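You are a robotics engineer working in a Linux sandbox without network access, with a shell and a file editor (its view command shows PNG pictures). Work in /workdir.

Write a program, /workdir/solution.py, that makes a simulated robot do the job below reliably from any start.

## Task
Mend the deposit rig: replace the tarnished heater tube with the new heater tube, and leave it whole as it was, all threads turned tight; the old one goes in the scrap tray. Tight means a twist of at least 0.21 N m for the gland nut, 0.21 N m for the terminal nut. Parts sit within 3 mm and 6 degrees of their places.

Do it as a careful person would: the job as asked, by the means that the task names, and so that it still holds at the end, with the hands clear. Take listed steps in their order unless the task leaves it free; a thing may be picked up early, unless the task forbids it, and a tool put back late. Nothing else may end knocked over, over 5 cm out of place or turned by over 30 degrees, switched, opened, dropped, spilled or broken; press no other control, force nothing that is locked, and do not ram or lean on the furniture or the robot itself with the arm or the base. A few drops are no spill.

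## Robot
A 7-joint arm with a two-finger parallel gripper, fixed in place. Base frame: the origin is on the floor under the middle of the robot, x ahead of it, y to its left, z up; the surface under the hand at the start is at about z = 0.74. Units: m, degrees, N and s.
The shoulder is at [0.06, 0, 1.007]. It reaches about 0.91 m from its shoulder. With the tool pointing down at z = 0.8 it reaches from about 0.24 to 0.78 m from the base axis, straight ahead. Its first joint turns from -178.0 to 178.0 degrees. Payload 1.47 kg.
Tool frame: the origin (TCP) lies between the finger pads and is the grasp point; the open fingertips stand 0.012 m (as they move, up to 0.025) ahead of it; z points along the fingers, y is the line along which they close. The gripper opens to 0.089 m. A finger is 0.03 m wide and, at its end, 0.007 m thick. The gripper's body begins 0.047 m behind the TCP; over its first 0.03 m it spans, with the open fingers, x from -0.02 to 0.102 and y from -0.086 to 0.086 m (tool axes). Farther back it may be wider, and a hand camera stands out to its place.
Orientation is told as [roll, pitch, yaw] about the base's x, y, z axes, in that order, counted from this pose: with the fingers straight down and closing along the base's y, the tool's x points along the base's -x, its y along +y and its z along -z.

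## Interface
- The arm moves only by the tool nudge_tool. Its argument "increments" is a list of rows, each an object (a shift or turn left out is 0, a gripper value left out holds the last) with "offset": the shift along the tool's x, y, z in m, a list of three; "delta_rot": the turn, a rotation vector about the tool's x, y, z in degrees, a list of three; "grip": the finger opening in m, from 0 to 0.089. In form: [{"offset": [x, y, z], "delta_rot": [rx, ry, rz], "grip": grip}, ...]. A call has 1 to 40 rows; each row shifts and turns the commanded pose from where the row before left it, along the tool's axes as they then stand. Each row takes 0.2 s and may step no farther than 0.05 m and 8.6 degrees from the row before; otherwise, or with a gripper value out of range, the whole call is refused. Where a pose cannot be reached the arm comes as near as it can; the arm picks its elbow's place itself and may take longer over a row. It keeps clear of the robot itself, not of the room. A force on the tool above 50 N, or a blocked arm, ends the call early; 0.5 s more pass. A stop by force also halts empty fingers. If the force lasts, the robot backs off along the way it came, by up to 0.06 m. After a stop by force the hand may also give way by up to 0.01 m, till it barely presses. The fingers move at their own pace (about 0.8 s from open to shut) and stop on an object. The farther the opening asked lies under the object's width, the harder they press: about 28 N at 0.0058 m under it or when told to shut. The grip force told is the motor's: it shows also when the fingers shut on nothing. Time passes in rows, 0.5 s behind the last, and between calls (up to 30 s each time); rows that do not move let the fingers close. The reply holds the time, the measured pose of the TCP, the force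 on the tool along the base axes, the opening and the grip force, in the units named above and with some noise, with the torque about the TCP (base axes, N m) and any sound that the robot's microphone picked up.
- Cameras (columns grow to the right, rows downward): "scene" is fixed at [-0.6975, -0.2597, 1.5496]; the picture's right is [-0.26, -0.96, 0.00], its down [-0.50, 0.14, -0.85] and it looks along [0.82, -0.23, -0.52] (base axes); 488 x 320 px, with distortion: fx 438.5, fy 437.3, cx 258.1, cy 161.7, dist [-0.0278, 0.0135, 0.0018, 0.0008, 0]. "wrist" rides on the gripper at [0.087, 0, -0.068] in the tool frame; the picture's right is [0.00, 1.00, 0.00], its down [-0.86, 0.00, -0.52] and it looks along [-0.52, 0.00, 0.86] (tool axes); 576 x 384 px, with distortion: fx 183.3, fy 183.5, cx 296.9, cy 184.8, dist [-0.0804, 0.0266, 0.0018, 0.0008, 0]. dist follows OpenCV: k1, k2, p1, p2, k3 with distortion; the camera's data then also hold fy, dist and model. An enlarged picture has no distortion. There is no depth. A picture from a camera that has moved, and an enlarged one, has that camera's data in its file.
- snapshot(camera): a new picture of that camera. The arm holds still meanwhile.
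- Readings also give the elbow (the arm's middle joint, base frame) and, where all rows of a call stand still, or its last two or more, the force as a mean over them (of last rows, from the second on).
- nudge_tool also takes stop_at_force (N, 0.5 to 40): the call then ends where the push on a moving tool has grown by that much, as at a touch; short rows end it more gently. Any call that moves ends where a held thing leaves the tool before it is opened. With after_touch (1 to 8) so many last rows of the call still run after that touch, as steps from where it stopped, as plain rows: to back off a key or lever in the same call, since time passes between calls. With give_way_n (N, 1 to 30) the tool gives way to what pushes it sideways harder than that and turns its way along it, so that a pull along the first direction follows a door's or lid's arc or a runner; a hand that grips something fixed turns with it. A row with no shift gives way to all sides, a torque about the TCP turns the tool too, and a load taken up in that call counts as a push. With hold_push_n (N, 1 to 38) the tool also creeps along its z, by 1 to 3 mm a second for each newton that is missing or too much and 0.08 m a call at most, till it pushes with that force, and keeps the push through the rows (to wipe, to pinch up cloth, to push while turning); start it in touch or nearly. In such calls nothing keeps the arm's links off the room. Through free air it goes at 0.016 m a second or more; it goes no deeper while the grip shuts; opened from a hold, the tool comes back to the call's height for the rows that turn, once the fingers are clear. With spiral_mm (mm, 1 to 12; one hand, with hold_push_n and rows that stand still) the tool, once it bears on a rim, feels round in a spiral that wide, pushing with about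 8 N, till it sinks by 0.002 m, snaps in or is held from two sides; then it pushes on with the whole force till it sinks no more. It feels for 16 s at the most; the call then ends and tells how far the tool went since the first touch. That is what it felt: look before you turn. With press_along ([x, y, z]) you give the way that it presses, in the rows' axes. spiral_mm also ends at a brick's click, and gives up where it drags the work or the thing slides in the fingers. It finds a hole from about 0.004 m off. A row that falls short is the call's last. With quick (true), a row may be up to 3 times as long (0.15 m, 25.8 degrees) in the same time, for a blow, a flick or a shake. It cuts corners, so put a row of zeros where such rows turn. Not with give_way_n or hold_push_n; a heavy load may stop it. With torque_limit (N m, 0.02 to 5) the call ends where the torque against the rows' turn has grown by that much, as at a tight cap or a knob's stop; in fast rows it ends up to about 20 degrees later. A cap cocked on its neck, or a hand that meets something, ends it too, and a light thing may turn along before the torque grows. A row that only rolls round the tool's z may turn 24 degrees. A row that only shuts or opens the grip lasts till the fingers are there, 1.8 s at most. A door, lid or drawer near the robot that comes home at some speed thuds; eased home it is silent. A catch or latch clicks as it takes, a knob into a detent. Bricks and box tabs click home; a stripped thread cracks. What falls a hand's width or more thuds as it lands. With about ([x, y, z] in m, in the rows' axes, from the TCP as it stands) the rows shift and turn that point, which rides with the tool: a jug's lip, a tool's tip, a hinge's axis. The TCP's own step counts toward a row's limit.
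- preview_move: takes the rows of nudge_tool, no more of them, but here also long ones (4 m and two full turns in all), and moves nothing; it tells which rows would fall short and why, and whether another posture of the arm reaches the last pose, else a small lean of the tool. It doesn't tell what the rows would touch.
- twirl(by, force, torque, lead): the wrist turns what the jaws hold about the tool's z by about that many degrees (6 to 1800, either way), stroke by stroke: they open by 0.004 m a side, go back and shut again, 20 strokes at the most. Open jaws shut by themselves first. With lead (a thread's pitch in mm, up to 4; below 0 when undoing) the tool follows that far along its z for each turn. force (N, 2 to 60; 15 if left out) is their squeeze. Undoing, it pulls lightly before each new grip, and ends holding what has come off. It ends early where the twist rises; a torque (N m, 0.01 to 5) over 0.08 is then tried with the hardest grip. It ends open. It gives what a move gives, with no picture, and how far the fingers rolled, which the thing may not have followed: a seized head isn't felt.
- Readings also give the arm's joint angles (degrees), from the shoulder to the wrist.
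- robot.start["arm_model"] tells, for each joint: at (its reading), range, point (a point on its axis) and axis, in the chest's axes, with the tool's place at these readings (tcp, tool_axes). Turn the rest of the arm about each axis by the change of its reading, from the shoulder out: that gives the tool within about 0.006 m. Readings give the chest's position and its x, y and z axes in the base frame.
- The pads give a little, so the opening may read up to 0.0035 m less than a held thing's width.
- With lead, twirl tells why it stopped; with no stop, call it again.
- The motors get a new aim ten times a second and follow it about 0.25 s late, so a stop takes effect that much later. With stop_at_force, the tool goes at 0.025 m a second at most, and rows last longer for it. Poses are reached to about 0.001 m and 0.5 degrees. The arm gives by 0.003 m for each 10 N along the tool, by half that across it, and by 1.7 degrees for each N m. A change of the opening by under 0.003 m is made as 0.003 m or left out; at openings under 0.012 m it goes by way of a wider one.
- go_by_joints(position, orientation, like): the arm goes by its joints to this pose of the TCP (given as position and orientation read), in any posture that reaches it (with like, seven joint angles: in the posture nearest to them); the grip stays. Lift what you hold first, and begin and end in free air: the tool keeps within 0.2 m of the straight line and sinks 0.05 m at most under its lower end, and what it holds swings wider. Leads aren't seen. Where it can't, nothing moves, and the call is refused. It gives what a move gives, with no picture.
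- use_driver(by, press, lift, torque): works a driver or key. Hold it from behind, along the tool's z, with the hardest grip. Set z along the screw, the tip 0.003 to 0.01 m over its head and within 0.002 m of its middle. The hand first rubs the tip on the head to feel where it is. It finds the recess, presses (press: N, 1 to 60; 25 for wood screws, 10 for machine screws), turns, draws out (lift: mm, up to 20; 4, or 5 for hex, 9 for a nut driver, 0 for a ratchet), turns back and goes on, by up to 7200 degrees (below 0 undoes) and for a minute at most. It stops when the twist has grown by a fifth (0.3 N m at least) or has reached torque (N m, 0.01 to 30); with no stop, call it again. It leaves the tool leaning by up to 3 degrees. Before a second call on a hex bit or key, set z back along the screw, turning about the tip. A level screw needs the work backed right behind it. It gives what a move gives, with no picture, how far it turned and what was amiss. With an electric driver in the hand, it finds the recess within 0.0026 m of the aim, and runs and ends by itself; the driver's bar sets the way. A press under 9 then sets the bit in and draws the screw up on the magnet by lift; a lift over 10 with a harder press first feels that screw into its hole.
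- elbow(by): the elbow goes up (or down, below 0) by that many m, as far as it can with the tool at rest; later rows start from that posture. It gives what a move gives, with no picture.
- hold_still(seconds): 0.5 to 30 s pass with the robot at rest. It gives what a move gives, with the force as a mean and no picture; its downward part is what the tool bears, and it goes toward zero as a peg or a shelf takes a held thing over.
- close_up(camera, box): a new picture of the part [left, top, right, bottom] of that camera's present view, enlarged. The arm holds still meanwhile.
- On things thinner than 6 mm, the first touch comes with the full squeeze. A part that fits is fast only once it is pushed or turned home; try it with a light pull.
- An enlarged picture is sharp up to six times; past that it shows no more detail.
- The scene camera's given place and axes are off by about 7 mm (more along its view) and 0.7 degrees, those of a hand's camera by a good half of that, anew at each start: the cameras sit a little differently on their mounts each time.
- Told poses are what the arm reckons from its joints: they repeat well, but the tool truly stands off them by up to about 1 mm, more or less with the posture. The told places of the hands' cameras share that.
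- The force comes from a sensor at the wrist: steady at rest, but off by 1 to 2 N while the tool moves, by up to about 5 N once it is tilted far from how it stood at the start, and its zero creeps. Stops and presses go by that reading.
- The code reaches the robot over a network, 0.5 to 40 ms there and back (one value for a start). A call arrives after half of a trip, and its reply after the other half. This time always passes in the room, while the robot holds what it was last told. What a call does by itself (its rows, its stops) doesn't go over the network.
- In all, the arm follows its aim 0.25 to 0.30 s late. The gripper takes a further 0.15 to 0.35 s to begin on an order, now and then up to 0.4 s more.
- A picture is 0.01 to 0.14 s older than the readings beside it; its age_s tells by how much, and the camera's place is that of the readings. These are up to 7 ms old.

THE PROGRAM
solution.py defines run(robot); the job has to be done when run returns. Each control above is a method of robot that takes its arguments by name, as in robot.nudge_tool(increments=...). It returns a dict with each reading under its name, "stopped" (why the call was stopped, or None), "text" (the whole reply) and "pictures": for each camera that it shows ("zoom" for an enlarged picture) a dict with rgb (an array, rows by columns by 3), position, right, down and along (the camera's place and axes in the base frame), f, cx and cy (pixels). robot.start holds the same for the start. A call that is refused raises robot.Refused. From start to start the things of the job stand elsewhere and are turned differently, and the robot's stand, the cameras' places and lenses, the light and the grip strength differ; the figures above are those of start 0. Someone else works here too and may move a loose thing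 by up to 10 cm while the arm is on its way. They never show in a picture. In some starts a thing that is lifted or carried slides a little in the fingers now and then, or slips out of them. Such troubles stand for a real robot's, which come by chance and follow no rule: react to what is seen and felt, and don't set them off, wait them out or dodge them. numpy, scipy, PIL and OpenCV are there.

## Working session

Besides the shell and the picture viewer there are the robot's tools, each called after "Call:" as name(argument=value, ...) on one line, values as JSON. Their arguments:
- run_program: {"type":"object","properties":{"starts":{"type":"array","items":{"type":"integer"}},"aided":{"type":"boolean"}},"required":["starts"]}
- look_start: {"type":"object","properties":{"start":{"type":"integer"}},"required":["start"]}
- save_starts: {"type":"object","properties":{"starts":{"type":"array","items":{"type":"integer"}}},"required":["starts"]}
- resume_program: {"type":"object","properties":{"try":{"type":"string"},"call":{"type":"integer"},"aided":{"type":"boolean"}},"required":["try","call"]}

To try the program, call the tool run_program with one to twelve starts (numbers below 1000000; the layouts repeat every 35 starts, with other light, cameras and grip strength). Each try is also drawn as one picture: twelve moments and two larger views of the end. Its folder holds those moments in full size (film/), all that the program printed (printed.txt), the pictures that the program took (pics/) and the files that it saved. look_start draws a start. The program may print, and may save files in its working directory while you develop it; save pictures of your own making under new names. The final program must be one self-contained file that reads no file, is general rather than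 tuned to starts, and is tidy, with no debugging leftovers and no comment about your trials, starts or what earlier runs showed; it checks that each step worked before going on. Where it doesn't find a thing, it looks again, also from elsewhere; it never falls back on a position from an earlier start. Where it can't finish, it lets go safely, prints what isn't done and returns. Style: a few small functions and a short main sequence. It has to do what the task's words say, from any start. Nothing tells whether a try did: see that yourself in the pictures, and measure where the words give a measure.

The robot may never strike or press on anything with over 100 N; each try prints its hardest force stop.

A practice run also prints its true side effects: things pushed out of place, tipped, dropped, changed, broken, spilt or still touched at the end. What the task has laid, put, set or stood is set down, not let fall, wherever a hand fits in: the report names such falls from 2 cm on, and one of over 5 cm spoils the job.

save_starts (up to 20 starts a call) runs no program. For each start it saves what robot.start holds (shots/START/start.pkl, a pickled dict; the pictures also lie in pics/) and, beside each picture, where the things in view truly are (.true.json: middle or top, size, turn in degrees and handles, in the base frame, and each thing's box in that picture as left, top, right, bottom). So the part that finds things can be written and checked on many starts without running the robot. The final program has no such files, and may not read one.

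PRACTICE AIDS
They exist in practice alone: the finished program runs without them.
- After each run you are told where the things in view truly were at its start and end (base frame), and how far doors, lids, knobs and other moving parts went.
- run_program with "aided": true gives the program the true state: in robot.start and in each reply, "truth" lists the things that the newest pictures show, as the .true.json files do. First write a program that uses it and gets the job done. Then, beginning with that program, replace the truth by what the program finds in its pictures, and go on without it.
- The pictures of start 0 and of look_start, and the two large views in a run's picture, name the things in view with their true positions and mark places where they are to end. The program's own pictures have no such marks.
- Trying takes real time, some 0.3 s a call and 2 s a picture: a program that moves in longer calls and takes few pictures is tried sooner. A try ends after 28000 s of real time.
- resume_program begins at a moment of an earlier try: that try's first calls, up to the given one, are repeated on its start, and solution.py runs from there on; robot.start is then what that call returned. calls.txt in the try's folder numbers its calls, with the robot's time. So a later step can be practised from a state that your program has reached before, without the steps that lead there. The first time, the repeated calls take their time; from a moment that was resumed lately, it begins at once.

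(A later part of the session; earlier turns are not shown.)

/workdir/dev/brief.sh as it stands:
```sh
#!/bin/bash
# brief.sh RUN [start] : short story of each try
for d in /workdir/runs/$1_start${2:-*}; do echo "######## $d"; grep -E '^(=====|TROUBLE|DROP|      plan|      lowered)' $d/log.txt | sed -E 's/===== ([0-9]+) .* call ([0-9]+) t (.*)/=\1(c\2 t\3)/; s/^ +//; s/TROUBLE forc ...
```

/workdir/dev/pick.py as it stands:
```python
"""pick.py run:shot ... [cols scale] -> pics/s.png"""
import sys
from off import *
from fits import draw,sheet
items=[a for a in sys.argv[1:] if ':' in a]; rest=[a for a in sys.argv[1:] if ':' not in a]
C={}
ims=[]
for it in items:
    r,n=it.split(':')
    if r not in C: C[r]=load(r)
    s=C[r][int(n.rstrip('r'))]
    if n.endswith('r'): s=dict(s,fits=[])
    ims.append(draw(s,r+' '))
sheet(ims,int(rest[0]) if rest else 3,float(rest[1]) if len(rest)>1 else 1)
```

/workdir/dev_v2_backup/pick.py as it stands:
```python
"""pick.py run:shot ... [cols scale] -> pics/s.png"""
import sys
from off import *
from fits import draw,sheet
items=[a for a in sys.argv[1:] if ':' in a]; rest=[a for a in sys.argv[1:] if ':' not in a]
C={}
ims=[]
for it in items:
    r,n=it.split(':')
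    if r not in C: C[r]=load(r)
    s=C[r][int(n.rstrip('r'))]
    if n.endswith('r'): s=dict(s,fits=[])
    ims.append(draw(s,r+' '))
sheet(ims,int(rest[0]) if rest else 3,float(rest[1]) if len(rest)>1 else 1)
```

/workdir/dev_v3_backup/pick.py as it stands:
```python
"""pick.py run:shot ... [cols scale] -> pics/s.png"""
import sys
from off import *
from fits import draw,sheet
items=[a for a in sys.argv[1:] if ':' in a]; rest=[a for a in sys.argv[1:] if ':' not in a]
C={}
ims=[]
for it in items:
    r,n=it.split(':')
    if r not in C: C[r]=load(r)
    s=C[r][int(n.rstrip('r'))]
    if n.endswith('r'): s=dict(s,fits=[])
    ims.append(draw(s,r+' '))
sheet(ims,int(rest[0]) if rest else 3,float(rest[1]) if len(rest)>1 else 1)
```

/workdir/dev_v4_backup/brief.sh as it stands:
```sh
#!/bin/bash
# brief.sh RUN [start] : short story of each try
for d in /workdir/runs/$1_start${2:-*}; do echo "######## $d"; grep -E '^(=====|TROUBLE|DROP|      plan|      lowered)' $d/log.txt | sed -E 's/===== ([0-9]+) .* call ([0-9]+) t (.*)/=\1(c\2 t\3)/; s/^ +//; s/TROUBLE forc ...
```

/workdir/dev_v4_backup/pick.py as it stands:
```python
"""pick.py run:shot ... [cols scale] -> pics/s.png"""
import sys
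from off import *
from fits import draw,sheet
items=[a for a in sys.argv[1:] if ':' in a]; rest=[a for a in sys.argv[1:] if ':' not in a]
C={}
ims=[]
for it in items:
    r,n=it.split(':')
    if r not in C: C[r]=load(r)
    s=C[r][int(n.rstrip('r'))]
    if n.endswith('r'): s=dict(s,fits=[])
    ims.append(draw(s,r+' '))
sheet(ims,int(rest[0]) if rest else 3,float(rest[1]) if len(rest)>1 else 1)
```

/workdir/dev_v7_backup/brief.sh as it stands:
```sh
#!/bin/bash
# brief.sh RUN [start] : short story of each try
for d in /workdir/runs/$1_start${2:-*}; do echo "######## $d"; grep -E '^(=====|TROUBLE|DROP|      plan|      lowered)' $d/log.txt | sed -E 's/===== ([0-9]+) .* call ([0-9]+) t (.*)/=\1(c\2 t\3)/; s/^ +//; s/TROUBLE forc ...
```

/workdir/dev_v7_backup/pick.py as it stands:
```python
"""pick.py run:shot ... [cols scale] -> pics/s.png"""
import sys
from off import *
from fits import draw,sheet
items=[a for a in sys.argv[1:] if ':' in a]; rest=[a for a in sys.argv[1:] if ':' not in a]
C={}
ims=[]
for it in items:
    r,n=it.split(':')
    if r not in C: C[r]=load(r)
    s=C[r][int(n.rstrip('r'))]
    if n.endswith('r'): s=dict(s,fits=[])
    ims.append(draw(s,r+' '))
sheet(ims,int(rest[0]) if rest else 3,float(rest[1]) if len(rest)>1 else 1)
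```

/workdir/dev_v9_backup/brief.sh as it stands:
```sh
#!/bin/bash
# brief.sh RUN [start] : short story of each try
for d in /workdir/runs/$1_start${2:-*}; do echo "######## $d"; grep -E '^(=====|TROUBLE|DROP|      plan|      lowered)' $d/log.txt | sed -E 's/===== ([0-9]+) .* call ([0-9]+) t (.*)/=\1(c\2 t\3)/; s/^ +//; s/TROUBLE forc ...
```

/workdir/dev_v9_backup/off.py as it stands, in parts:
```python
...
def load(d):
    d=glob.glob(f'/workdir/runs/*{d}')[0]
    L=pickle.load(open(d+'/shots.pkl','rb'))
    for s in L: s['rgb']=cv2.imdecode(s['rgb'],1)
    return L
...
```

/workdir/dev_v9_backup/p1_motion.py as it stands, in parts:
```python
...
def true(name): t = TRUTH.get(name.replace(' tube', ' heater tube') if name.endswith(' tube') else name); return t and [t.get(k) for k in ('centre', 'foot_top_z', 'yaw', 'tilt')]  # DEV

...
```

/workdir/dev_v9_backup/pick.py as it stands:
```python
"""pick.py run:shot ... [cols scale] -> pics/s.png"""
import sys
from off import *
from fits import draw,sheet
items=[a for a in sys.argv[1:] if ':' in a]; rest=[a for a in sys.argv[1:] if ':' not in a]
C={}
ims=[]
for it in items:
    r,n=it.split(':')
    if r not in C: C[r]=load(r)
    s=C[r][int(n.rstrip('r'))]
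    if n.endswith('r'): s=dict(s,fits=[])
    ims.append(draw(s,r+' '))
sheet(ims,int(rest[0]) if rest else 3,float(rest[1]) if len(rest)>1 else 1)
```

Call:
run_program(starts=[142,156,157,158,159,175,176,177,178,179,180,181], aided=true)

```text
start 142: the program ran to its end; ended at 1629 s after 417 calls; force stops 0; side effects: none; picture: runs/036_start142/film.png
truly, at the start (base frame, m): new heater tube middle [0.695, -0.266, 0.824], turned -68.0 degrees; bus bar middle [0.565, -0.33, 0.895], turned 0.0 degrees; gland nut middle [0.51, -0.33, 0.867], turned 0.0 degrees; terminal nut middle [0.565, -0.33, 0.908], turned 0.0 degrees; tarnished heater tube middle [0.51, -0.33, 0.834], turned 0.0 degrees; tray top [0.55, -0.58, 0.744], turned -90.0 degrees
truly, at the end (base frame, m): new heater tube middle [0.51, -0.33, 0.835], turned -45.0 degrees; bus bar middle [0.565, -0.33, 0.895], turned -1.0 degrees; gland nut middle [0.51, -0.33, 0.867], turned -42.0 degrees; terminal nut middle [0.565, -0.33, 0.908], turned 152.0 degrees; tarnished heater tube middle [0.552, -0.581, 0.747], turned 0.0 degrees; tray top [0.55, -0.58, 0.744], turned -90.0 degrees; scrap tray middle [0.55, -0.58, 0.751], turned -90.0 degrees; heater tube holder middle [0.686, -0.244, 0.762], turned -68.0 degrees
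Mishap: forced drop.
Mishap: a move was stopped: stopped in row 4: the held thing left the tool.
Mishap: forced drop.
Mishap: forced drop.
Mishap: forced drop.
Mishap: forced drop.
Mishap: forced drop.
The rig is mended.

start 156: the program ran to its end; ended at 2901 s after 938 calls; force stops 0; side effects: none; picture: runs/036_start156/film.png
truly, at the start (base frame, m): new heater tube middle [0.572, -0.103, 0.824], turned -73.0 degrees; bus bar middle [0.565, -0.23, 0.895], turned 0.0 degrees; gland nut middle [0.51, -0.23, 0.867], turned 0.0 degrees; terminal nut middle [0.565, -0.23, 0.908], turned 0.0 degrees; tarnished heater tube middle [0.51, -0.23, 0.834], turned 0.0 degrees; tray top [0.55, -0.48, 0.744], turned -90.0 degrees; heater tube holder middle [0.565, -0.08, 0.762], turned -73.0 degrees
truly, at the end (base frame, m): new heater tube middle [0.51, -0.23, 0.835], turned -62.0 degrees; bus bar middle [0.565, -0.229, 0.895], turned -180.0 degrees; gland nut middle [0.51, -0.23, 0.867], turned -127.0 degrees; terminal nut middle [0.565, -0.23, 0.908], turned 128.0 degrees; tarnished heater tube middle [0.575, -0.49, 0.747], turned -3.0 degrees; tray top [0.591, -0.498, 0.744], turned -94.0 degrees; scrap tray middle [0.591, -0.498, 0.751], turned -94.0 degrees; heater tube holder middle [0.565, -0.079, 0.762], turned -74.0 degrees; leaflet middle [0.837, -0.236, 0.873], turned -73.0 degrees
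Mishap: forced drop.
Mishap: forced drop.
Mishap: forced drop.
Mishap: forced drop.
Mishap: forced drop.
Mishap: forced drop.
Mishap: forced drop.
Mishap: a move was stopped: stopped in row 5: the held thing left the tool.
Mishap: the bus bar could not be taken upright.
Mishap: a move was stopped: stopped in row 12: the held thing left the tool.
Mishap: a move was stopped: stopped in row 3: the held thing left the tool.
Mishap: a move was stopped: stopped in row 8: the held thing left the tool.
Mishap: forced drop.
Mishap: a move was stopped: stopped in row 10: the held thing left the tool.
The rig is mended.

start 157: the program ran to its end; ended at 2107 s after 1015 calls; force stops 0; side effects: ht nut on the floor; picture: runs/036_start157/film.png
truly, at the start (base frame, m): new heater tube middle [0.574, -0.267, 0.824], turned -174.0 degrees; bus bar middle [0.449, -0.421, 0.895], turned -45.0 degrees; gland nut middle [0.41, -0.382, 0.867], turned -45.0 degrees; terminal nut middle [0.449, -0.421, 0.908], turned -45.0 degrees; tray top [0.262, -0.587, 0.744], turned -135.0 degrees
truly, at the end (base frame, m): new heater tube middle [0.41, -0.382, 0.835], turned 175.0 degrees; bus bar middle [0.449, -0.421, 0.895], turned -45.0 degrees; gland nut middle [0.41, -0.382, 0.867], turned -156.0 degrees; tarnished heater tube middle [0.263, -0.589, 0.747], turned -45.0 degrees; tray top [0.262, -0.588, 0.744], turned -135.0 degrees; leaflet middle [0.583, -0.633, 0.873], turned -126.0 degrees; heater tube holder middle [0.597, -0.264, 0.762], turned -174.0 degrees; scrap tray middle [0.262, -0.588, 0.751], turned -135.0 degrees
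Mishap: forced drop.
Mishap: forced drop.
Mishap: forced drop.
Mishap: forced drop.
Mishap: forced drop.
Mishap: forced drop.
Mishap: forced drop.
Mishap: forced drop.
Mishap: the terminal nut was not found.
Mishap: the terminal nut was not found.
Mishap: the terminal nut was not found.
Mishap: the terminal nut was not found.
Mishap: the terminal nut was not found.
Mishap: the terminal nut was not found.
Mishap: the terminal nut was not found.
Mishap: the terminal nut was not found.
Mishap: the terminal nut was not found.
Not done: put back the terminal nut; check that the tarnished tube is still in the tray

start 158: the program ran to its end; ended at 1603 s after 796 calls; force stops 0; side effects: ht bush is still touched; picture: runs/036_start158/film.png
truly, at the start (base frame, m): new heater tube middle [0.643, 0.232, 0.824], turned -94.0 degrees; bus bar middle [0.615, 0.02, 0.895], turned 0.0 degrees; gland nut middle [0.56, 0.02, 0.867], turned 0.0 degrees; terminal nut middle [0.615, 0.02, 0.908], turned 0.0 degrees; tarnished heater tube middle [0.56, 0.02, 0.834], turned 0.0 degrees; tray top [0.6, -0.23, 0.744], turned -90.0 degrees
truly, at the end (base frame, m): new heater tube middle [0.56, 0.02, 0.835], turned -115.0 degrees; insulator bush middle [0.051, -0.108, 0.747], turned -60.0 degrees; bus bar middle [0.419, -0.221, 0.745], turned 0.0 degrees; gland nut middle [0.549, -0.043, 0.755], turned 90.0 degrees; terminal nut middle [0.49, 0.045, 0.748], turned -174.0 degrees; tarnished heater tube middle [0.611, -0.237, 0.747], turned -3.0 degrees; tray top [0.613, -0.236, 0.744], turned -97.0 degrees; heater tube holder middle [0.644, 0.256, 0.762], turned -94.0 degrees; scrap tray middle [0.613, -0.236, 0.751], turned -97.0 degrees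; leaflet middle [0.965, 0.069, 0.873], turned -93.0 degrees
Mishap: a move was stopped: stopped in row 12: the held thing left the tool.
Mishap: forced drop.
Mishap: forced drop.
Mishap: a move was stopped: stopped in row 5: the held thing left the tool.
Mishap: forced drop.
Mishap: forced drop.
Mishap: the insulator bush was not found.
Mishap: the insulator bush was not found.
Mishap: the insulator bush was not found.
Mishap: the insulator bush was not found.
Mishap: the insulator bush was not found.
Mishap: the insulator bush was not found.
Mishap: the insulator bush was not found.
Mishap: the insulator bush was not found.
Mishap: the insulator bush was not found.
Not done: put back the insulator bush; put back the gland nut; put back the bus bar; put back the terminal nut; check that the tarnished tube is still in the tray

start 159: the program ran to its end; ended at 1559 s after 447 calls; force stops 0; side effects: none; picture: runs/036_start159/film.png
truly, at the start (base frame, m): new heater tube middle [0.652, -0.16, 0.824], turned -77.0 degrees; bus bar middle [0.615, -0.28, 0.895], turned 0.0 degrees; gland nut middle [0.56, -0.28, 0.867], turned 0.0 degrees; terminal nut middle [0.615, -0.28, 0.908], turned 0.0 degrees; tray top [0.6, -0.53, 0.744], turned -90.0 degrees
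truly, at the end (base frame, m): new heater tube middle [0.56, -0.28, 0.835], turned -58.0 degrees; bus bar middle [0.687, -0.593, 0.745], turned -81.0 degrees; gland nut middle [0.56, -0.28, 0.867], turned -32.0 degrees; terminal nut middle [0.422, -0.239, 0.748], turned 96.0 degrees; tarnished heater tube middle [0.604, -0.531, 0.747], turned -179.0 degrees; tray top [0.6, -0.53, 0.744], turned -90.0 degrees; scrap tray middle [0.6, -0.53, 0.751], turned -90.0 degrees; leaflet middle [0.864, -0.298, 0.873], turned -83.0 degrees; heater tube holder middle [0.647, -0.137, 0.762], turned -77.0 degrees
Mishap: forced drop.
Mishap: forced drop.
Mishap: forced drop.
Mishap: forced drop.
Mishap: a pose is out of reach.
Mishap: a pose is out of reach.
Mishap: a pose is out of reach.
Mishap: a pose is out of reach.
Mishap: a pose is out of reach.
Mishap: a pose is out of reach.
Mishap: a pose is out of reach.
Mishap: a pose is out of reach.
Mishap: a pose is out of reach.
Mishap: a pose is out of reach.
Not done: put back the bus bar; put back the terminal nut; check that the tarnished tube is still in the tray

start 175: the program ran to its end; ended at 1567 s after 783 calls; force stops 0; side effects: none; picture: runs/036_start175/film.png
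truly, at the start (base frame, m): new heater tube middle [0.509, -0.551, 0.824], turned 176.0 degrees; bus bar middle [0.37, -0.565, 0.895], turned -90.0 degrees; gland nut middle [0.37, -0.51, 0.867], turned -90.0 degrees; terminal nut middle [0.37, -0.565, 0.908], turned -90.0 degrees; tarnished heater tube middle [0.37, -0.51, 0.834], turned -90.0 degrees; tray top [0.12, -0.55, 0.744], turned 180.0 degrees
truly, at the end (base frame, m): new heater tube middle [0.37, -0.51, 0.835], turned 129.0 degrees; bus bar middle [0.131, -0.37, 0.745], turned -90.0 degrees; gland nut middle [0.27, -0.37, 0.753], turned 41.0 degrees; terminal nut middle [0.728, -0.576, 0.753], turned -142.0 degrees; tarnished heater tube middle [0.117, -0.553, 0.747], turned -90.0 degrees; tray top [0.12, -0.549, 0.744], turned -179.0 degrees; heater tube holder middle [0.533, -0.553, 0.762], turned 176.0 degrees; leaflet middle [0.284, -0.828, 0.873], turned -168.0 degrees; scrap tray middle [0.12, -0.549, 0.751], turned -179.0 degrees
Mishap: forced drop.
Mishap: forced drop.
Mishap: forced drop.
Mishap: forced drop.
Mishap: forced drop.
Mishap: the insulator bush is not in the fingers.
Mishap: forced drop.
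Mishap: the insulator bush was not found.
Mishap: the insulator bush was not found.
Mishap: the insulator bush was not found.
Mishap: the insulator bush was not found.
Mishap: the insulator bush was not found.
Mishap: the insulator bush was not found.
Mishap: the insulator bush was not found.
Mishap: the insulator bush was not found.
Not done: put back the insulator bush; put back the gland nut; put back the bus bar; put back the terminal nut; check that the tarnished tube is still in the tray

start 176: the program ran to its end; ended at 1934 s after 548 calls; force stops 0; side effects: none; picture: runs/036_start176/film.png
truly, at the start (base frame, m): new heater tube middle [0.262, 0.587, 0.824], turned -54.0 degrees; bus bar middle [0.385, 0.555, 0.895], turned 45.0 degrees; gland nut middle [0.346, 0.516, 0.867], turned 45.0 degrees; terminal nut middle [0.385, 0.555, 0.908], turned 45.0 degrees; tarnished heater tube middle [0.346, 0.516, 0.834], turned 45.0 degrees; tray top [0.552, 0.368, 0.744], turned -45.0 degrees
truly, at the end (base frame, m): new heater tube middle [0.346, 0.516, 0.834], turned 15.0 degrees; bus bar middle [0.385, 0.555, 0.895], turned 45.0 degrees; gland nut middle [0.346, 0.516, 0.867], turned 128.0 degrees; terminal nut middle [0.385, 0.555, 0.908], turned -62.0 degrees; tarnished heater tube middle [0.563, 0.358, 0.747], turned 50.0 degrees; tray top [0.565, 0.354, 0.744], turned -40.0 degrees; scrap tray middle [0.565, 0.354, 0.751], turned -40.0 degrees; heater tube holder middle [0.248, 0.606, 0.762], turned -54.0 degrees; leaflet middle [0.543, 0.751, 0.873], turned -33.0 degrees
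Mishap: forced drop.
Mishap: forced drop.
Mishap: forced drop.
Mishap: forced drop.
Mishap: forced drop.
Mishap: forced drop.
Mishap: the bus bar is not in the fingers.
Mishap: forced drop.
The rig is mended.

start 177: the program ran to its end; ended at 2869 s after 1207 calls; force stops 0; side effects: none; picture: runs/036_start177/film.png
truly, at the start (base frame, m): new heater tube middle [0.695, -0.266, 0.824], turned -68.0 degrees; bus bar middle [0.565, -0.33, 0.895], turned 0.0 degrees; gland nut middle [0.51, -0.33, 0.867], turned 0.0 degrees; terminal nut middle [0.565, -0.33, 0.908], turned 0.0 degrees; tray top [0.55, -0.58, 0.744], turned -90.0 degrees
truly, at the end (base frame, m): new heater tube middle [0.51, -0.33, 0.835], turned -30.0 degrees; bus bar middle [0.565, -0.33, 0.895], turned 0.0 degrees; gland nut middle [0.51, -0.33, 0.867], turned -15.0 degrees; terminal nut middle [0.539, -0.324, 0.908], turned -36.0 degrees; tarnished heater tube middle [0.539, -0.598, 0.747], turned -179.0 degrees; tray top [0.551, -0.58, 0.744], turned -90.0 degrees; scrap tray middle [0.551, -0.58, 0.751], turned -90.0 degrees; heater tube holder middle [0.686, -0.244, 0.762], turned -68.0 degrees
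Mishap: forced drop.
Mishap: the terminal nut has not come off its thread.
Mishap: the terminal nut has not come off its thread.
Mishap: the terminal nut has not come off its thread.
Mishap: the terminal nut has not come off its thread.
Mishap: the terminal nut has not come off its thread.
Mishap: the terminal nut has not come off its thread.
Mishap: forced drop.
Mishap: forced drop.
Mishap: forced drop.
Mishap: forced drop.
Mishap: forced drop.
Mishap: forced drop.
Mishap: forced drop.
Mishap: the terminal nut was not found.
Mishap: the terminal nut was not found.
Mishap: the terminal nut was not found.
Mishap: the terminal nut was not found.
Mishap: the terminal nut was not found.
Mishap: the terminal nut was not found.
Mishap: the terminal nut was not found.
Mishap: the terminal nut was not found.
Mishap: the terminal nut was not found.
Not done: put back the terminal nut; check that the tarnished tube is still in the tray

start 178: the program ran to its end; ended at 1621 s after 584 calls; force stops 0; side effects: ht gland was dropped, not set down; ht bar was dropped, not set down; picture: runs/036_start178/film.png
truly, at the start (base frame, m): new heater tube middle [0.536, 0.196, 0.824], turned -72.0 degrees; bus bar middle [0.665, 0.07, 0.895], turned 0.0 degrees; gland nut middle [0.61, 0.07, 0.867], turned 0.0 degrees; terminal nut middle [0.665, 0.07, 0.908], turned 0.0 degrees; tray top [0.65, -0.18, 0.744], turned -90.0 degrees
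truly, at the end (base frame, m): new heater tube middle [0.61, 0.07, 0.834], turned -94.0 degrees; bus bar middle [0.666, 0.07, 0.895], turned 1.0 degrees; gland nut middle [0.61, 0.07, 0.867], turned 47.0 degrees; terminal nut middle [0.665, 0.07, 0.908], turned 32.0 degrees; tarnished heater tube middle [0.65, -0.19, 0.747], turned -2.0 degrees; tray top [0.65, -0.189, 0.744], turned -91.0 degrees; scrap tray middle [0.65, -0.189, 0.751], turned -91.0 degrees; heater tube holder middle [0.528, 0.219, 0.762], turned -72.0 degrees; leaflet middle [0.957, 0.096, 0.873], turned -103.0 degrees
Mishap: forced drop.
Mishap: forced drop.
Mishap: forced drop.
Mishap: the tarnished tube is not in the tray.
Mishap: forced drop.
Mishap: a move was stopped: stopped in row 8: the held thing left the tool.
Mishap: forced drop.
Mishap: forced drop.
The rig is mended.

start 179: the program ran to its end; ended at 1244 s after 651 calls; force stops 0; side effects: none; picture: runs/036_start179/film.png
truly, at the start (base frame, m): new heater tube middle [0.67, 0.276, 0.824], turned -67.0 degrees; bus bar middle [0.665, 0.07, 0.895], turned 0.0 degrees; gland nut middle [0.61, 0.07, 0.867], turned 0.0 degrees; terminal nut middle [0.665, 0.07, 0.908], turned 0.0 degrees; tray top [0.65, -0.18, 0.744], turned -90.0 degrees
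truly, at the end (base frame, m): new heater tube middle [0.67, 0.276, 0.824], turned -67.0 degrees; bus bar middle [0.665, 0.07, 0.895], turned 0.0 degrees; gland nut middle [0.61, 0.07, 0.867], turned 0.0 degrees; terminal nut middle [0.639, 0.075, 0.908], turned 176.0 degrees; tarnished heater tube middle [0.61, 0.07, 0.834], turned 0.0 degrees; tray top [0.65, -0.18, 0.744], turned -90.0 degrees; leaflet middle [0.939, 0.056, 0.873], turned -78.0 degrees; heater tube holder middle [0.661, 0.298, 0.762], turned -67.0 degrees; scrap tray middle [0.65, -0.18, 0.751], turned -90.0 degrees
Mishap: forced drop.
Mishap: the terminal nut was not found.
Mishap: the terminal nut was not found.
Mishap: the terminal nut was not found.
Mishap: the terminal nut was not found.
Mishap: the terminal nut was not found.
Mishap: the terminal nut was not found.
Mishap: the terminal nut was not found.
Mishap: the terminal nut was not found.
Mishap: the terminal nut was not found.
Not done: take off the terminal nut; take off the bus bar; take off the gland nut; take off the insulator bush; put the tarnished tube in the scrap tray; fit the new tube; put back the insulator bush; put back the gland nut; put back the bus bar; put back the terminal nut; check that the tarnished tube is still in the tray

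start 180: the program ran to its end; ended at 1859 s after 763 calls; force stops 0; side effects: none; picture: runs/036_start180/film.png
truly, at the start (base frame, m): new heater tube middle [0.245, 0.533, 0.824], turned -41.0 degrees; bus bar middle [0.421, 0.52, 0.895], turned 45.0 degrees; gland nut middle [0.382, 0.481, 0.867], turned 45.0 degrees; terminal nut middle [0.421, 0.52, 0.908], turned 45.0 degrees; tray top [0.587, 0.332, 0.744], turned -45.0 degrees
truly, at the end (base frame, m): new heater tube middle [0.382, 0.481, 0.835], turned -46.0 degrees; insulator bush middle [0.681, 0.504, 0.748], turned 110.0 degrees; bus bar middle [0.451, 0.211, 0.745], turned 44.0 degrees; gland nut middle [0.355, 0.31, 0.753], turned -43.0 degrees; terminal nut middle [0.254, 0.411, 0.748], turned 10.0 degrees; tarnished heater tube middle [0.589, 0.333, 0.747], turned 45.0 degrees; tray top [0.587, 0.332, 0.744], turned -45.0 degrees; heater tube holder middle [0.227, 0.548, 0.762], turned -41.0 degrees; leaflet middle [0.586, 0.786, 0.873], turned -55.0 degrees; scrap tray middle [0.587, 0.332, 0.751], turned -45.0 degrees
Mishap: forced drop.
Mishap: forced drop.
Mishap: the gland nut has not come off its thread.
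Mishap: the gland nut has not come off its thread.
Mishap: forced drop.
Mishap: forced drop.
Mishap: the insulator bush was not found.
Mishap: the insulator bush was not found.
Mishap: the insulator bush was not found.
Mishap: the insulator bush was not found.
Mishap: the insulator bush was not found.
Mishap: the insulator bush was not found.
Mishap: the insulator bush was not found.
Mishap: the insulator bush was not found.
Mishap: the insulator bush was not found.
Not done: put back the insulator bush; put back the gland nut; put back the bus bar; put back the terminal nut; check that the tarnished tube is still in the tray

start 181: the program ran to its end; ended at 1556 s after 467 calls; force stops 0; side effects: none; picture: runs/036_start181/film.png
truly, at the start (base frame, m): new heater tube middle [0.639, -0.288, 0.824], turned -157.0 degrees; bus bar middle [0.52, -0.421, 0.895], turned -45.0 degrees; gland nut middle [0.481, -0.382, 0.867], turned -45.0 degrees; terminal nut middle [0.52, -0.421, 0.908], turned -45.0 degrees; tarnished heater tube middle [0.481, -0.382, 0.834], turned -45.0 degrees; tray top [0.332, -0.587, 0.744], turned -135.0 degrees
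truly, at the end (base frame, m): new heater tube middle [0.627, -0.533, 0.743], turned -44.0 degrees; insulator bush middle [0.287, -0.379, 0.748], turned -47.0 degrees; bus bar middle [0.211, -0.451, 0.745], turned -45.0 degrees; gland nut middle [0.336, -0.331, 0.753], turned -81.0 degrees; terminal nut middle [0.409, -0.255, 0.748], turned 80.0 degrees; tarnished heater tube middle [0.329, -0.584, 0.747], turned -44.0 degrees; tray top [0.333, -0.588, 0.744], turned -135.0 degrees; leaflet middle [0.717, -0.618, 0.873], turned -150.0 degrees; scrap tray middle [0.333, -0.588, 0.751], turned -135.0 degrees; heater tube holder middle [0.661, -0.278, 0.762], turned -156.0 degrees
Mishap: forced drop.
Mishap: the gland nut has not come off its thread.
Mishap: forced drop.
Mishap: forced drop.
Mishap: forced drop.
Mishap: a pose is out of reach.
Mishap: a pose is out of reach.
Mishap: a pose is out of reach.
Mishap: a pose is out of reach.
Mishap: a pose is out of reach.
Mishap: a pose is out of reach.
Mishap: a pose is out of reach.
Mishap: a pose is out of reach.
Mishap: a pose is out of reach.
Not done: fit the new tube; put back the insulator bush; put back the gland nut; put back the bus bar; put back the terminal nut; check that the tarnished tube is still in the tray
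```

```bash
cd /workdir && awk '/===== 1 /,/===== 2 /' runs/036_start177/log.txt | cut -c1-420 | grep -v "^   \. .*0\.[01] q .*\]  $" | head -60
```

```text
===== 1 take off the terminal nut call 44 t 80.1
      sight 14 0.7724 0.9533 [0.5651, -0.33, 0.8999] z [0.0, 0.0, 1.0] yaw -0.0304
   seen terminal nut [0.5651, -0.33, 0.8999] [[0.565, -0.33, 0.908], [0.9, 0.917], 0.0, 0]
   .  t 147.6 [0.5653, -0.3297, 0.9303] [-0.1, -0.6, -120.7] F [-0.1, 0.7, -0.4] T [-0.12, -0.02, 0.02] w 0.0421 0.0 q [-38, 28, 6, 86, -4, 67, -90]  fingers rolled: -600.0 | strokes: 6
   .  t 148.3 [0.5653, -0.3299, 0.9303] [0.0, -0.1, -120.7] F [0.2, 0.6, 0.0] T [-0.1, 0.03, 0.02] w 0.0421 0.2 q [-38, 28, 6, 86, -3, 66, -90]  
   .  t 197.4 [0.5654, -0.3298, 0.9334] [-0.6, 0.2, -61.0] F [-0.2, 0.9, -0.1] T [-0.13, -0.03, 0.01] w 0.0421 0.0 q [-43, 28, 13, 85, -7, 68, -148]  fingers rolled: -600.0 | strokes: 4
   .  t 258.4 [0.565, -0.3301, 0.9359] [-0.2, -0.1, 178.8] F [-0.3, 0.7, -0.4] T [-0.11, -0.04, 0.01] w 0.0421 0.1 q [-28, 28, -7, 85, 4, 68, -34]  fingers rolled: -600.0 | strokes: 5
   .  t 295.8 [0.5651, -0.3291, 0.9406] [-0.2, -0.1, -51.3] F [0.1, 0.6, -0.6] T [-0.1, 0.02, 0.02] w 0.0281 28.0 q [-43, 28, 13, 85, -6, 68, -158] STOP it has come off its thread and is still held fingers rolled: -490.0 | strokes: 4
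   .  t 298.6 [0.5648, -0.329, 0.9584] [-0.2, -0.1, -51.3] F [0.0, 0.6, -0.9] T [-0.1, 0.01, 0.02] w 0.0 22.9 q [-43, 27, 13, 83, -6, 71, -158]  
DROP terminal nut foot off home [0.0004, 0.0003, 0.03]
TROUBLE forced drop
   .  t 299.7 [0.5648, -0.329, 0.9584] [-0.2, -0.1, -51.3] F [0.0, 0.5, -0.7] T [-0.09, 0.01, 0.02] w 0.0 22.8 q [-43, 27, 13, 83, -6, 71, -158]  
   .  t 300.7 [0.5648, -0.329, 0.9584] [-0.2, -0.1, -51.3] F [0.0, 0.7, -0.7] T [-0.11, 0.0, 0.02] w 0.0 22.3 q [-43, 27, 13, 83, -6, 71, -158]  
      sight 16 0.6128 0.8531 [0.5647, -0.3301, 0.9072] z [0.0, 0.0, 1.0] yaw -0.0696
   seen terminal nut [0.5647, -0.3301, 0.9072] [[0.565, -0.33, 0.916], [0.907, 0.924], 129.0, 0]
   .  t 357.6 [0.5644, -0.3297, 0.9354] [0.0, 0.0, 165.3] F [0.2, 0.7, -0.7] T [-0.11, 0.02, 0.01] w 0.0416 0.0 q [-26, 28, -9, 86, 4, 67, -21] STOP it turns too hard, or the strokes slip, at about 0.67 N m fingers rolled: -133.0 | strokes: 6
TROUBLE the terminal nut has not come off its thread
      sight 18 0.7653 0.9981 [0.565, -0.3299, 0.9074] z [0.0, 0.0, 1.0] yaw -0.0696
   seen terminal nut [0.565, -0.3299, 0.9074] [[0.565, -0.33, 0.916], [0.907, 0.924], 127.0, 0]
   .  t 414.4 [0.5648, -0.3297, 0.9365] [0.0, 0.1, -176.1] F [0.3, 0.6, -0.4] T [-0.09, 0.04, 0.02] w 0.0411 0.1 q [-28, 27, -6, 85, 3, 67, -39] STOP it turns too hard, or the strokes slip, at about 0.60 N m fingers rolled: -133.0 | strokes: 6
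TROUBLE the terminal nut has not come off its thread
      sight 20 0.769 0.9962 [0.5649, -0.3299, 0.9075] z [0.0, 0.0, 1.0] yaw -0.0696
   seen terminal nut [0.5649, -0.3299, 0.9075] [[0.565, -0.33, 0.916], [0.907, 0.924], 127.0, 0]
   .  t 470.3 [0.5661, -0.33, 0.9358] [0.2, -0.1, 165.1] F [0.3, 0.6, -0.7] T [-0.09, 0.05, 0.01] w 0.0416 0.1 q [-26, 28, -10, 85, 5, 68, -21] STOP it turns too hard, or the strokes slip, at about 0.66 N m fingers rolled: -133.0 | strokes: 6
TROUBLE the terminal nut has not come off its thread
      sight 22 0.764 0.9983 [0.5648, -0.33, 0.9073] z [0.0, 0.0, 1.0] yaw -0.0696
   seen terminal nut [0.5648, -0.33, 0.9073] [[0.565, -0.33, 0.916], [0.907, 0.924], 127.0, 0]
   .  t 528.2 [0.5647, -0.3299, 0.9351] [0.1, -0.2, 164.8] F [0.4, 0.5, -0.8] T [-0.08, 0.06, 0.02] w 0.0416 0.1 q [-25, 28, -10, 85, 5, 68, -21] STOP it turns too hard, or the strokes slip, at about 0.65 N m fingers rolled: -133.0 | strokes: 6
TROUBLE the terminal nut has not come off its thread
      sight 24 0.7652 0.9961 [0.5649, -0.3298, 0.9075] z [0.0, 0.0, 1.0] yaw -0.0696
   seen terminal nut [0.5649, -0.3298, 0.9075] [[0.565, -0.33, 0.916], [0.907, 0.924], 128.0, 0]
   .  t 584.6 [0.5644, -0.3297, 0.936] [0.0, 0.1, 165.0] F [0.6, 0.4, -0.7] T [-0.07, 0.1, 0.01] w 0.0416 0.0 q [-25, 28, -10, 86, 5, 67, -21] STOP it turns too hard, or the strokes slip, at about 0.66 N m fingers rolled: -133.0 | strokes: 6
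TROUBLE the terminal nut has not come off its thread
   .  t 589.2 [0.564, -0.3304, 0.9854] [0.0, 0.1, 165.0] F [0.7, 0.1, -0.7] T [-0.02, 0.11, 0.0] w 0.0577 0.2 q [-26, 26, -10, 79, 5, 75, -21]  
   .  t 591.9 [0.5653, -0.3294, 0.9593] [0.0, 0.1, 179.6] F [0.6, 0.4, -0.7] T [-0.07, 0.09, 0.01] w 0.0577 0.2 q [-27, 27, -8, 83, 4, 71, -35]  
      sight 26 0.7706 0.9977 [0.5648, -0.3299, 0.9074] z [0.0, 0.0, 1.0] yaw -0.0696
   seen terminal nut [0.5648, -0.3299, 0.9074] [[0.565, -0.33, 0.916], [0.907, 0.924], 128.0, 0]
   .  t 640.2 [0.5645, -0.3298, 0.9345] [0.0, -0.1, -176.7] F [0.5, 0.3, -0.7] T [-0.05, 0.09, 0.01] w 0.0416 0.1 q [-27, 28, -7, 85, 4, 67, -39] STOP it turns too hard, or the strokes slip, at about 0.61 N m fingers rolled: -133.0 | strokes: 6
TROUBLE the terminal nut has not come off its thread
   .  t 645.1 [0.565, -0.3304, 0.9615] [0.1, 0.0, 179.8] F [0.7, -0.1, -0.4] T [0.01, 0.11, 0.0] w 0.0577 0.2 q [-27, 27, -8, 82, 4, 71, -35]  
      sight 28 0.769 0.9965 [0.5649, -0.3299, 0.9075] z [0.0, 0.0, 1.0] yaw -0.0696
   seen terminal nut [0.5649, -0.3299, 0.9075] [[0.565, -0.33, 0.916], [0.907, 0.924], 128.0, 0]
   .  t 680.8 [0.5643, -0.3293, 0.9414] [0.2, -0.3, -50.4] F [1.1, 0.1, -1.0] T [-0.02, 0.17, 0.0] w 0.0281 28.1 q [-43, 27, 12, 86, -6, 68, -159] STOP it has come off its thread and is still held fingers rolled: -311.0 | strokes: 4
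   .  t 682.0 [0.564, -0.3293, 0.958] [0.2, -0.3, -50.4] F [0.7, 0.1, -1.2] T [-0.02, 0.11, 0.01] w 0.0281 28.1 q [-43, 26, 12, 84, -6, 70, -159]  
      plan 13 9 uv [-0.14, 0.041] side 85 lean 0 top 1 
   .  t 685.7 [0.3698, -0.289, 0.9608] [0.1, 0.2, -95.4] F [1.0, 0.0, -0.6] T [-0.01, 0.16, 0.01] w 0.0281 27.7 q [-48, -8, 5, 127, 1, 61, -128]  
   .  t 688.6 [0.3698, -0.2887, 0.8037] [0.0, -0.4, -95.4] F [1.0, 0.2, -1.2] T [-0.03, 0.16, 0.01] w 0.0281 27.6 q [-47, 8, 4, 138, -2, 34, -126]  
   .  t 692.0 [0.3694, -0.2891, 0.7678] [0.0, -0.4, -95.4] F [0.8, 0.1, -0.2] T [0.0, 0.15, 0.01] w 0.0281 27.8 q [-46, 13, 3, 139, -2, 28, -126] STOP stopped in row 14: the force on the tool changed by as much as was asked 
      lowered terminal nut [0.3693, -0.29, 0.7398]
===== 2 take off the bus bar call 156 t 695.3
```

```bash
cd /workdir && awk '/===== 6 /,0' runs/036_start181/log.txt | cut -c1-330 | grep -A45 DROP | head -80; dev/brief.sh 036 159 | cut -c1-1500
```

```text
DROP new tube foot off home [0.0048, 0.0266, 0.179]
TROUBLE forced drop
   .  t 1194.6 [0.5037, -0.3663, 1.0792] [0.1, 0.2, 138.0] F [0.3, -0.2, -0.8] T [0.03, 0.03, 0.0] w 0.0 23.0 q [-50, 21, 14, 71, -5, 88, 6]  
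   .  t 1195.6 [0.5037, -0.3663, 1.0792] [0.1, 0.2, 138.0] F [0.3, -0.3, -0.8] T [0.04, 0.03, 0.0] w 0.0 22.9 q [-50, 21, 14, 71, -5, 88, 6]  
   .  t 1196.8 [0.5037, -0.3663, 1.0792] [0.1, 0.2, 138.0] F [0.5, -0.1, -0.7] T [0.01, 0.06, 0.0] w 0.0161 0.0 q [-50, 21, 14, 71, -5, 88, 6]  
   .  t 1197.5 [0.5037, -0.3663, 1.0792] [0.1, 0.2, 138.0] F [0.3, -0.3, -0.7] T [0.04, 0.03, 0.0] w 0.0161 0.1 q [-50, 21, 14, 71, -5, 88, 6]  
   .  t 1199.0 [0.5947, -0.2959, 1.0398] [0.0, 0.0, 135.5] F [0.3, -0.2, -0.7] T [0.03, 0.02, 0.0] w 0.0161 0.1 q [-39, 30, 15, 66, -7, 86, 19]  
   .  t 1199.7 [0.5945, -0.2959, 1.0399] [0.0, 0.0, 135.5] F [0.5, -0.3, -0.7] T [0.04, 0.06, 0.0] w 0.0161 0.1 q [-39, 29, 15, 66, -7, 85, 19]  
   .  t 1200.7 [0.5946, -0.2959, 1.04] [0.0, 0.0, 135.5] F [0.3, -0.4, -0.7] T [0.06, 0.04, 0.0] w 0.0161 0.0 q [-39, 29, 15, 66, -7, 85, 19]  
   .  t 1202.7 [0.6631, -0.2773, 0.9868] [-0.3, 0.1, 155.3] F [0.3, -0.2, -0.8] T [0.03, 0.03, 0.0] w 0.0161 0.0 q [-33, 44, 17, 51, -12, 86, 5]  
   .  t 1203.7 [0.663, -0.2772, 0.9865] [-0.3, 0.0, 155.3] F [0.4, -0.3, -0.8] T [0.05, 0.05, 0.0] w 0.0161 0.1 q [-33, 44, 17, 51, -12, 86, 5]  
      sight 35 0.8294 0.9694 [0.6621, -0.2776, 0.74] z [0.0, 0.0, 1.0] yaw 23.3198
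holder [0.6628, -0.2771, 0.77] [[0.661, -0.278, 0.762], [0.74, 0.784], -156.0, 0]
   .  t 1208.0 [0.6631, -0.2772, 0.9866] [-0.3, 0.1, 155.3] F [0.3, -0.4, -0.7] T [0.06, 0.03, 0.0] w 0.0161 0.1 q [-33, 44, 17, 51, -12, 86, 5]  
      sight 36 0.1162 None [0.6903, -0.2745, 0.744] z [0.0, 0.0, 1.0] yaw 0.0
   seen new tube None [[0.627, -0.533, 0.743], [0.739, 0.747], -44.0, 90]
   .  t 1210.6 [0.4825, -0.3806, 0.9845] [-0.2, 0.1, 135.5] F [0.4, -0.3, -0.6] T [0.05, 0.04, -0.01] w 0.0161 0.1 q [-54, 19, 14, 90, -4, 71, 6]  
   .  t 1211.4 [0.4821, -0.3812, 0.968] [-0.2, 0.1, 135.5] F [0.2, 0.0, -0.6] T [0.0, 0.01, 0.0] w 0.0161 0.0 q [-54, 20, 14, 92, -5, 69, 6]  
   .  t 1212.4 [0.4821, -0.3811, 0.9682] [-0.2, 0.1, 135.5] F [0.1, -0.3, -0.8] T [0.05, 0.0, 0.0] w 0.0161 0.0 q [-54, 19, 14, 92, -5, 69, 6]  
      sight 37 0.0854 None [0.4847, -0.385, 0.7532] z [0.0, 0.0, 1.0] yaw -44.7016
   seen new tube None [[0.627, -0.533, 0.743], [0.739, 0.747], -44.0, 90]
   .  t 1213.4 [0.4816, -0.3805, 0.9915] [-0.2, -0.1, 135.0] F [0.3, -0.3, -0.7] T [0.04, 0.04, -0.01] w 0.0161 0.1 q [-53, 19, 13, 89, -4, 72, 6]  
   .  t 1214.4 [0.4817, -0.3804, 0.991] [-0.2, -0.1, 135.0] F [0.4, -0.4, -0.8] T [0.05, 0.05, -0.01] w 0.0161 0.1 q [-53, 19, 13, 89, -4, 72, 6]  
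      sight 38 0.0779 None [0.4838, -0.3787, 0.7968] z [0.0, 0.0, 1.0] yaw -44.7016
   seen new tube None [[0.627, -0.533, 0.743], [0.739, 0.747], -44.0, 90]
   .  t 1218.2 [0.5031, -0.3666, 0.9851] [-0.1, 0.0, 45.2] F [0.4, -0.6, -0.9] T [0.08, 0.05, 0.0] w 0.0161 0.0 q [-40, 20, 1, 88, 0, 72, 96]  
   .  t 1219.0 [0.5031, -0.3665, 0.9851] [-0.1, 0.0, 45.2] F [0.4, -0.5, -0.9] T [0.07, 0.05, -0.01] w 0.0161 0.1 q [-40, 20, 1, 88, 0, 72, 96]  
   .  t 1220.0 [0.5031, -0.3665, 0.9851] [-0.1, 0.0, 45.2] F [0.4, -0.6, -0.9] T [0.08, 0.04, 0.0] w 0.0161 0.2 q [-40, 20, 1, 88, 0, 72, 96]  
      sight 39 0.4023 None [0.4825, -0.4594, 0.7511] z [0.0731, 0.9973, -0.0009] yaw -93.9414
   seen new tube None [[0.627, -0.533, 0.743], [0.739, 0.747], -44.0, 90]
   .  t 1224.4 [0.5036, -0.366, 0.9998] [-0.1, 0.0, 45.2] F [0.4, -0.4, -0.5] T [0.05, 0.05, 0.0] w 0.0161 0.0 q [-40, 20, 1, 86, 0, 74, 96]  
   .  t 1225.5 [0.5036, -0.3661, 1.0] [-0.1, 0.0, 45.2] F [0.3, -0.4, -0.6] T [0.05, 0.03, -0.01] w 0.0161 0.0 q [-40, 20, 1, 86, 0, 74, 96]  
      streaks [(0.71, [0.456, -0.429]), (0.7, [0.626, -0.535]), (0.6, [0.396, -0.503]), (0.53, [0.698, -0.209]), (0.51, [0.654, -0.687]), (0.5, [0.456, -0.349])]
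   hints 40 [[0.4557, -0.4286, 0.743], [0.6257, -0.5346, 0.743], [0.3957, -0.5026, 0.743], [0.6977, -0.2086, 0.743]] [[0.627, -0.533, 0.743], [0.739, 0.747], -44.0, 90]
   .  t 1227.3 [0.4553, -0.4273, 0.9844] [-0.1, -0.1, 45.3] F [0.6, -0.4, -0.6] T [0.05, 0.07, -0.01] w 0.0161 0.1 q [-48, 21, 1, 86, 0, 72, 88]  
   .  t 1228.0 [0.4551, -0.4281, 0.9848] [-0.1, 0.0, 45.2] F [0.6, -0.3, -0.5] T [0.05, 0.06, 0.0] w 0.0161 0.1 q [-48, 21, 1, 86, 0, 72, 88]  
   .  t 1229.0 [0.4547, -0.4287, 0.9842] [-0.1, 0.0, 45.2] F [0.3, -0.4, -0.8] T [0.05, 0.03, -0.01] w 0.0161 0.2 q [-48, 22, 1, 86, 0, 72, 88]  
      sight 41 0.6323 None [0.5235, -0.4956, 0.7422] z [-0.6997, 0.7143, -0.0132] yaw -46.1033
   seen new tube [0.5235, -0.4956, 0.7422] [[0.627, -0.533, 0.743], [0.739, 0.747], -44.0, 90]
   .  t 1233.5 [0.4547, -0.4287, 0.9842] [-0.1, 0.0, 45.2] F [0.3, -0.3, -0.7] T [0.04, 0.03, -0.01] w 0.0161 0.0 q [-48, 22, 1, 86, 0, 72, 88]  
      sight 42 0.6058 None [0.5246, -0.4965, 0.7432] z [-0.705, 0.7092, 0.0034] yaw 134.8649
   seen new tube [0.5246, -0.4965, 0.7432] [[0.627, -0.533, 0.743], [0.739, 0.747], -44.0, 90]
   .  t 1238.5 [0.5509, -0.4649, 0.9846] [-0.1, 0.1, 45.1] F [0.2, -0.3, -0.6] T [0.03, 0.01, 0.0] w 0.0161 0.1 q [-44, 49, 1, 42, -1, 89, 92]  
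   .  t 1239.7 [0.5508, -0.465, 0.9849] [-0.1, 0.0, 45.1] F [0.2, -0.5, -0.6] T [0.06, 0.01, 0.0] w 0.0161 0.1 q [-44, 49, 1, 42, -1, 89, 92]  
   .  t 1240.7 [0.5508, -0.465, 0.9848] [-0.1, 0.0, 45.1] F [0.2, -0.3, -0.6] T [0.03, 0.02, 0.0] w 0.0161 0.1 q [-44, 49, 1, 42, -1, 89, 92]  
      sight 43 0.8348 None [0.5711, -0.591, 0.7426] z [0.6997, 0.7144, 0.0076] yaw 45.7635
######## /workdir/runs/036_start159
=2(c65 t308.4);plan 4 4 uv [-0.14, -0.24] side 0 lean 0 top 1 ;DROP bus bar foot off home [-0.008, -0.0103, 0.0406];
=3(c130 t439.9);DROP gland nut foot off home [0.0005, 0.0005, 0.0475];plan 16 13 uv [-0.14, -0.1] side 66 lean 0 top 1 ;low 0.7429
=6(c215 t840.6);DROP new tube foot off home [-0.0, 0.0, 0.1537];
=7(c254 t890.9);plan 2 0 uv [-0.139, -0.17] side -45 lean 0 top 1 ready;DROP insulator bush foot off home [-0.0, 0.0, 0.076];
=9(c316 t1101.0);plan 1538 208 uv [0.121, -0.257] side -82 lean -30 top 1 ;TROUBLE a pose is out of reach;plan 1768 208 uv [0.12, -0.257] side -82 lean -30 top 1 ;TROUBLE a pose is out of reach;plan 1954 208 uv [0.12, -0.257] side 98 lean 30 top 1 ;TROUBLE a pose is out of reach;plan 1963 208 uv [0.12, -0.257] side -82 lean -30 top 1 ;TROUBLE a pose is out of reach;plan 2017 204 uv [0.125, -0.288] side -82 lean -45 top 1 ;TROUBLE a pose is out of reach;plan 2141 208 uv [0.12, -0.257] side -82 lean -30 top 1 ;TROUBLE a pose is out of reach;plan 2165 208 uv [0.12, -0.257] side 98 lean 30 top 1 ;TROUBLE a pose is out of reach;plan 2170 195 uv [0.128, -0.306] side -82 lean -45 top 1 ;TROUBLE a pose is out of reach;plan 2225 204 uv [0.125, -0.288] side -82 lean -45 top 1 ;TROUBLE a pose is out of reach;plan 2371 208 uv [0.12, -0.258] side -82 lean -30 top 1 ;TROUBLE a pose is out of reach;
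Not done: put back the bus bar; put back the terminal nut; check that the tarnished tube is still in the tray
```

```bash
cd /workdir && python - <<'E'
import json,glob,numpy as np
for f in sorted(glob.glob('shots/*/pics/*scene*.true.json'))[:20]:
    d=json.load(open(f)); T=d if isinstance(d,list) else d.get('things',d)
    t={x['name']:x for x in T}
    if 'leaflet' in t and 'gland nut' in t and 'bus bar' in t:
        g=np.array(t['gland nut']['centre']); yaw=np.radians(t['bus bar']['yaw']); l=t['leaflet']
        d=np.array(l['centre'])-g
        print(f.split('/')[1], round(d[0]*np.cos(yaw)+d[1]*np.sin(yaw),3), round(-d[0]*np.sin(yaw)+d[1]*np.cos(yaw),3), l.get('size'), l['yaw']-t['bus bar']['yaw'])
E
grep -n "hints" runs/036_start180/log.txt | sed -n 1,14p | cut -c1-200; grep -n -B3 -A3 '"grip": 0.0}' runs/036_start177/calls.txt | head -30 | cut -c1-200; head -70 runs/036_start177/calls.txt | tail -18 | cut -c1-160
```

```text
317:   hints 43 [] [[0.681, 0.504, 0.748], [0.739, 0.756], 110.0, 90]
321:   hints 44 [] [[0.681, 0.504, 0.748], [0.739, 0.756], 110.0, 90]
325:   hints 45 [] [[0.681, 0.504, 0.748], [0.739, 0.756], 110.0, 90]
329:   hints 46 [] [[0.681, 0.504, 0.748], [0.739, 0.756], 110.0, 90]
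333:   hints 47 [] [[0.681, 0.504, 0.748], [0.739, 0.756], 110.0, 90]
337:   hints 48 [] [[0.681, 0.504, 0.748], [0.739, 0.756], 110.0, 90]
341:   hints 49 [] [[0.681, 0.504, 0.748], [0.739, 0.756], 110.0, 90]
345:   hints 50 [] [[0.681, 0.504, 0.748], [0.739, 0.756], 110.0, 90]
349:   hints 51 [] [[0.681, 0.504, 0.748], [0.739, 0.756], 110.0, 90]
353:   hints 52 [] [[0.681, 0.504, 0.748], [0.739, 0.756], 110.0, 90]
375:   hints 57 [] [[0.681, 0.504, 0.748], [0.739, 0.756], 110.0, 90]
379:   hints 58 [] [[0.681, 0.504, 0.748], [0.739, 0.756], 110.0, 90]
383:   hints 59 [] [[0.681, 0.504, 0.748], [0.739, 0.756], 110.0, 90]
387:   hints 60 [] [[0.681, 0.504, 0.748], [0.739, 0.756], 110.0, 90]
53 148.3 s nudge_tool
54 197.4 s twirl
55 198.2 s nudge_tool
56 258.4 s twirl
57 259.1 s nudge_tool
58 295.8 s twirl
59 297.3 s nudge_tool
60 298.6 s nudge_tool
61 299.7 s hold_still
62 300.7 s hold_still
63 300.7 s snapshot
64 301.9 s nudge_tool
65 302.8 s nudge_tool
66 306.7 s nudge_tool
67 307.6 s nudge_tool
68 308.6 s hold_still
69 308.6 s close_up
70 310.1 s nudge_tool
```

```bash
cd /workdir && ls shots | head -30; ls shots/* | head; python - <<'E'
import json,glob,numpy as np
fs=sorted(glob.glob('shots/**/*.true.json',recursive=True)); print(len(fs), fs[:2])
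for f in fs:
    d=json.load(open(f)); T=d if isinstance(d,list) else d.get('things',d)
    t={x['name']:x for x in T}
    if 'leaflet' in t: print(f, t['leaflet']); break
E
python dev/pick.py 036_start180:43r 036_start180:44r 036_start180:47r 036_start180:51r 2 1
```

```text
0
1
10
11
12
13
14
15
16
17
18
19
2
3
4
5
6
7
8
9
shots/0:
pics
start.pkl

shots/1:
pics
start.pkl

shots/10:
pics
40 ['shots/0/pics/000_scene.true.json', 'shots/0/pics/000_wrist.true.json']
```

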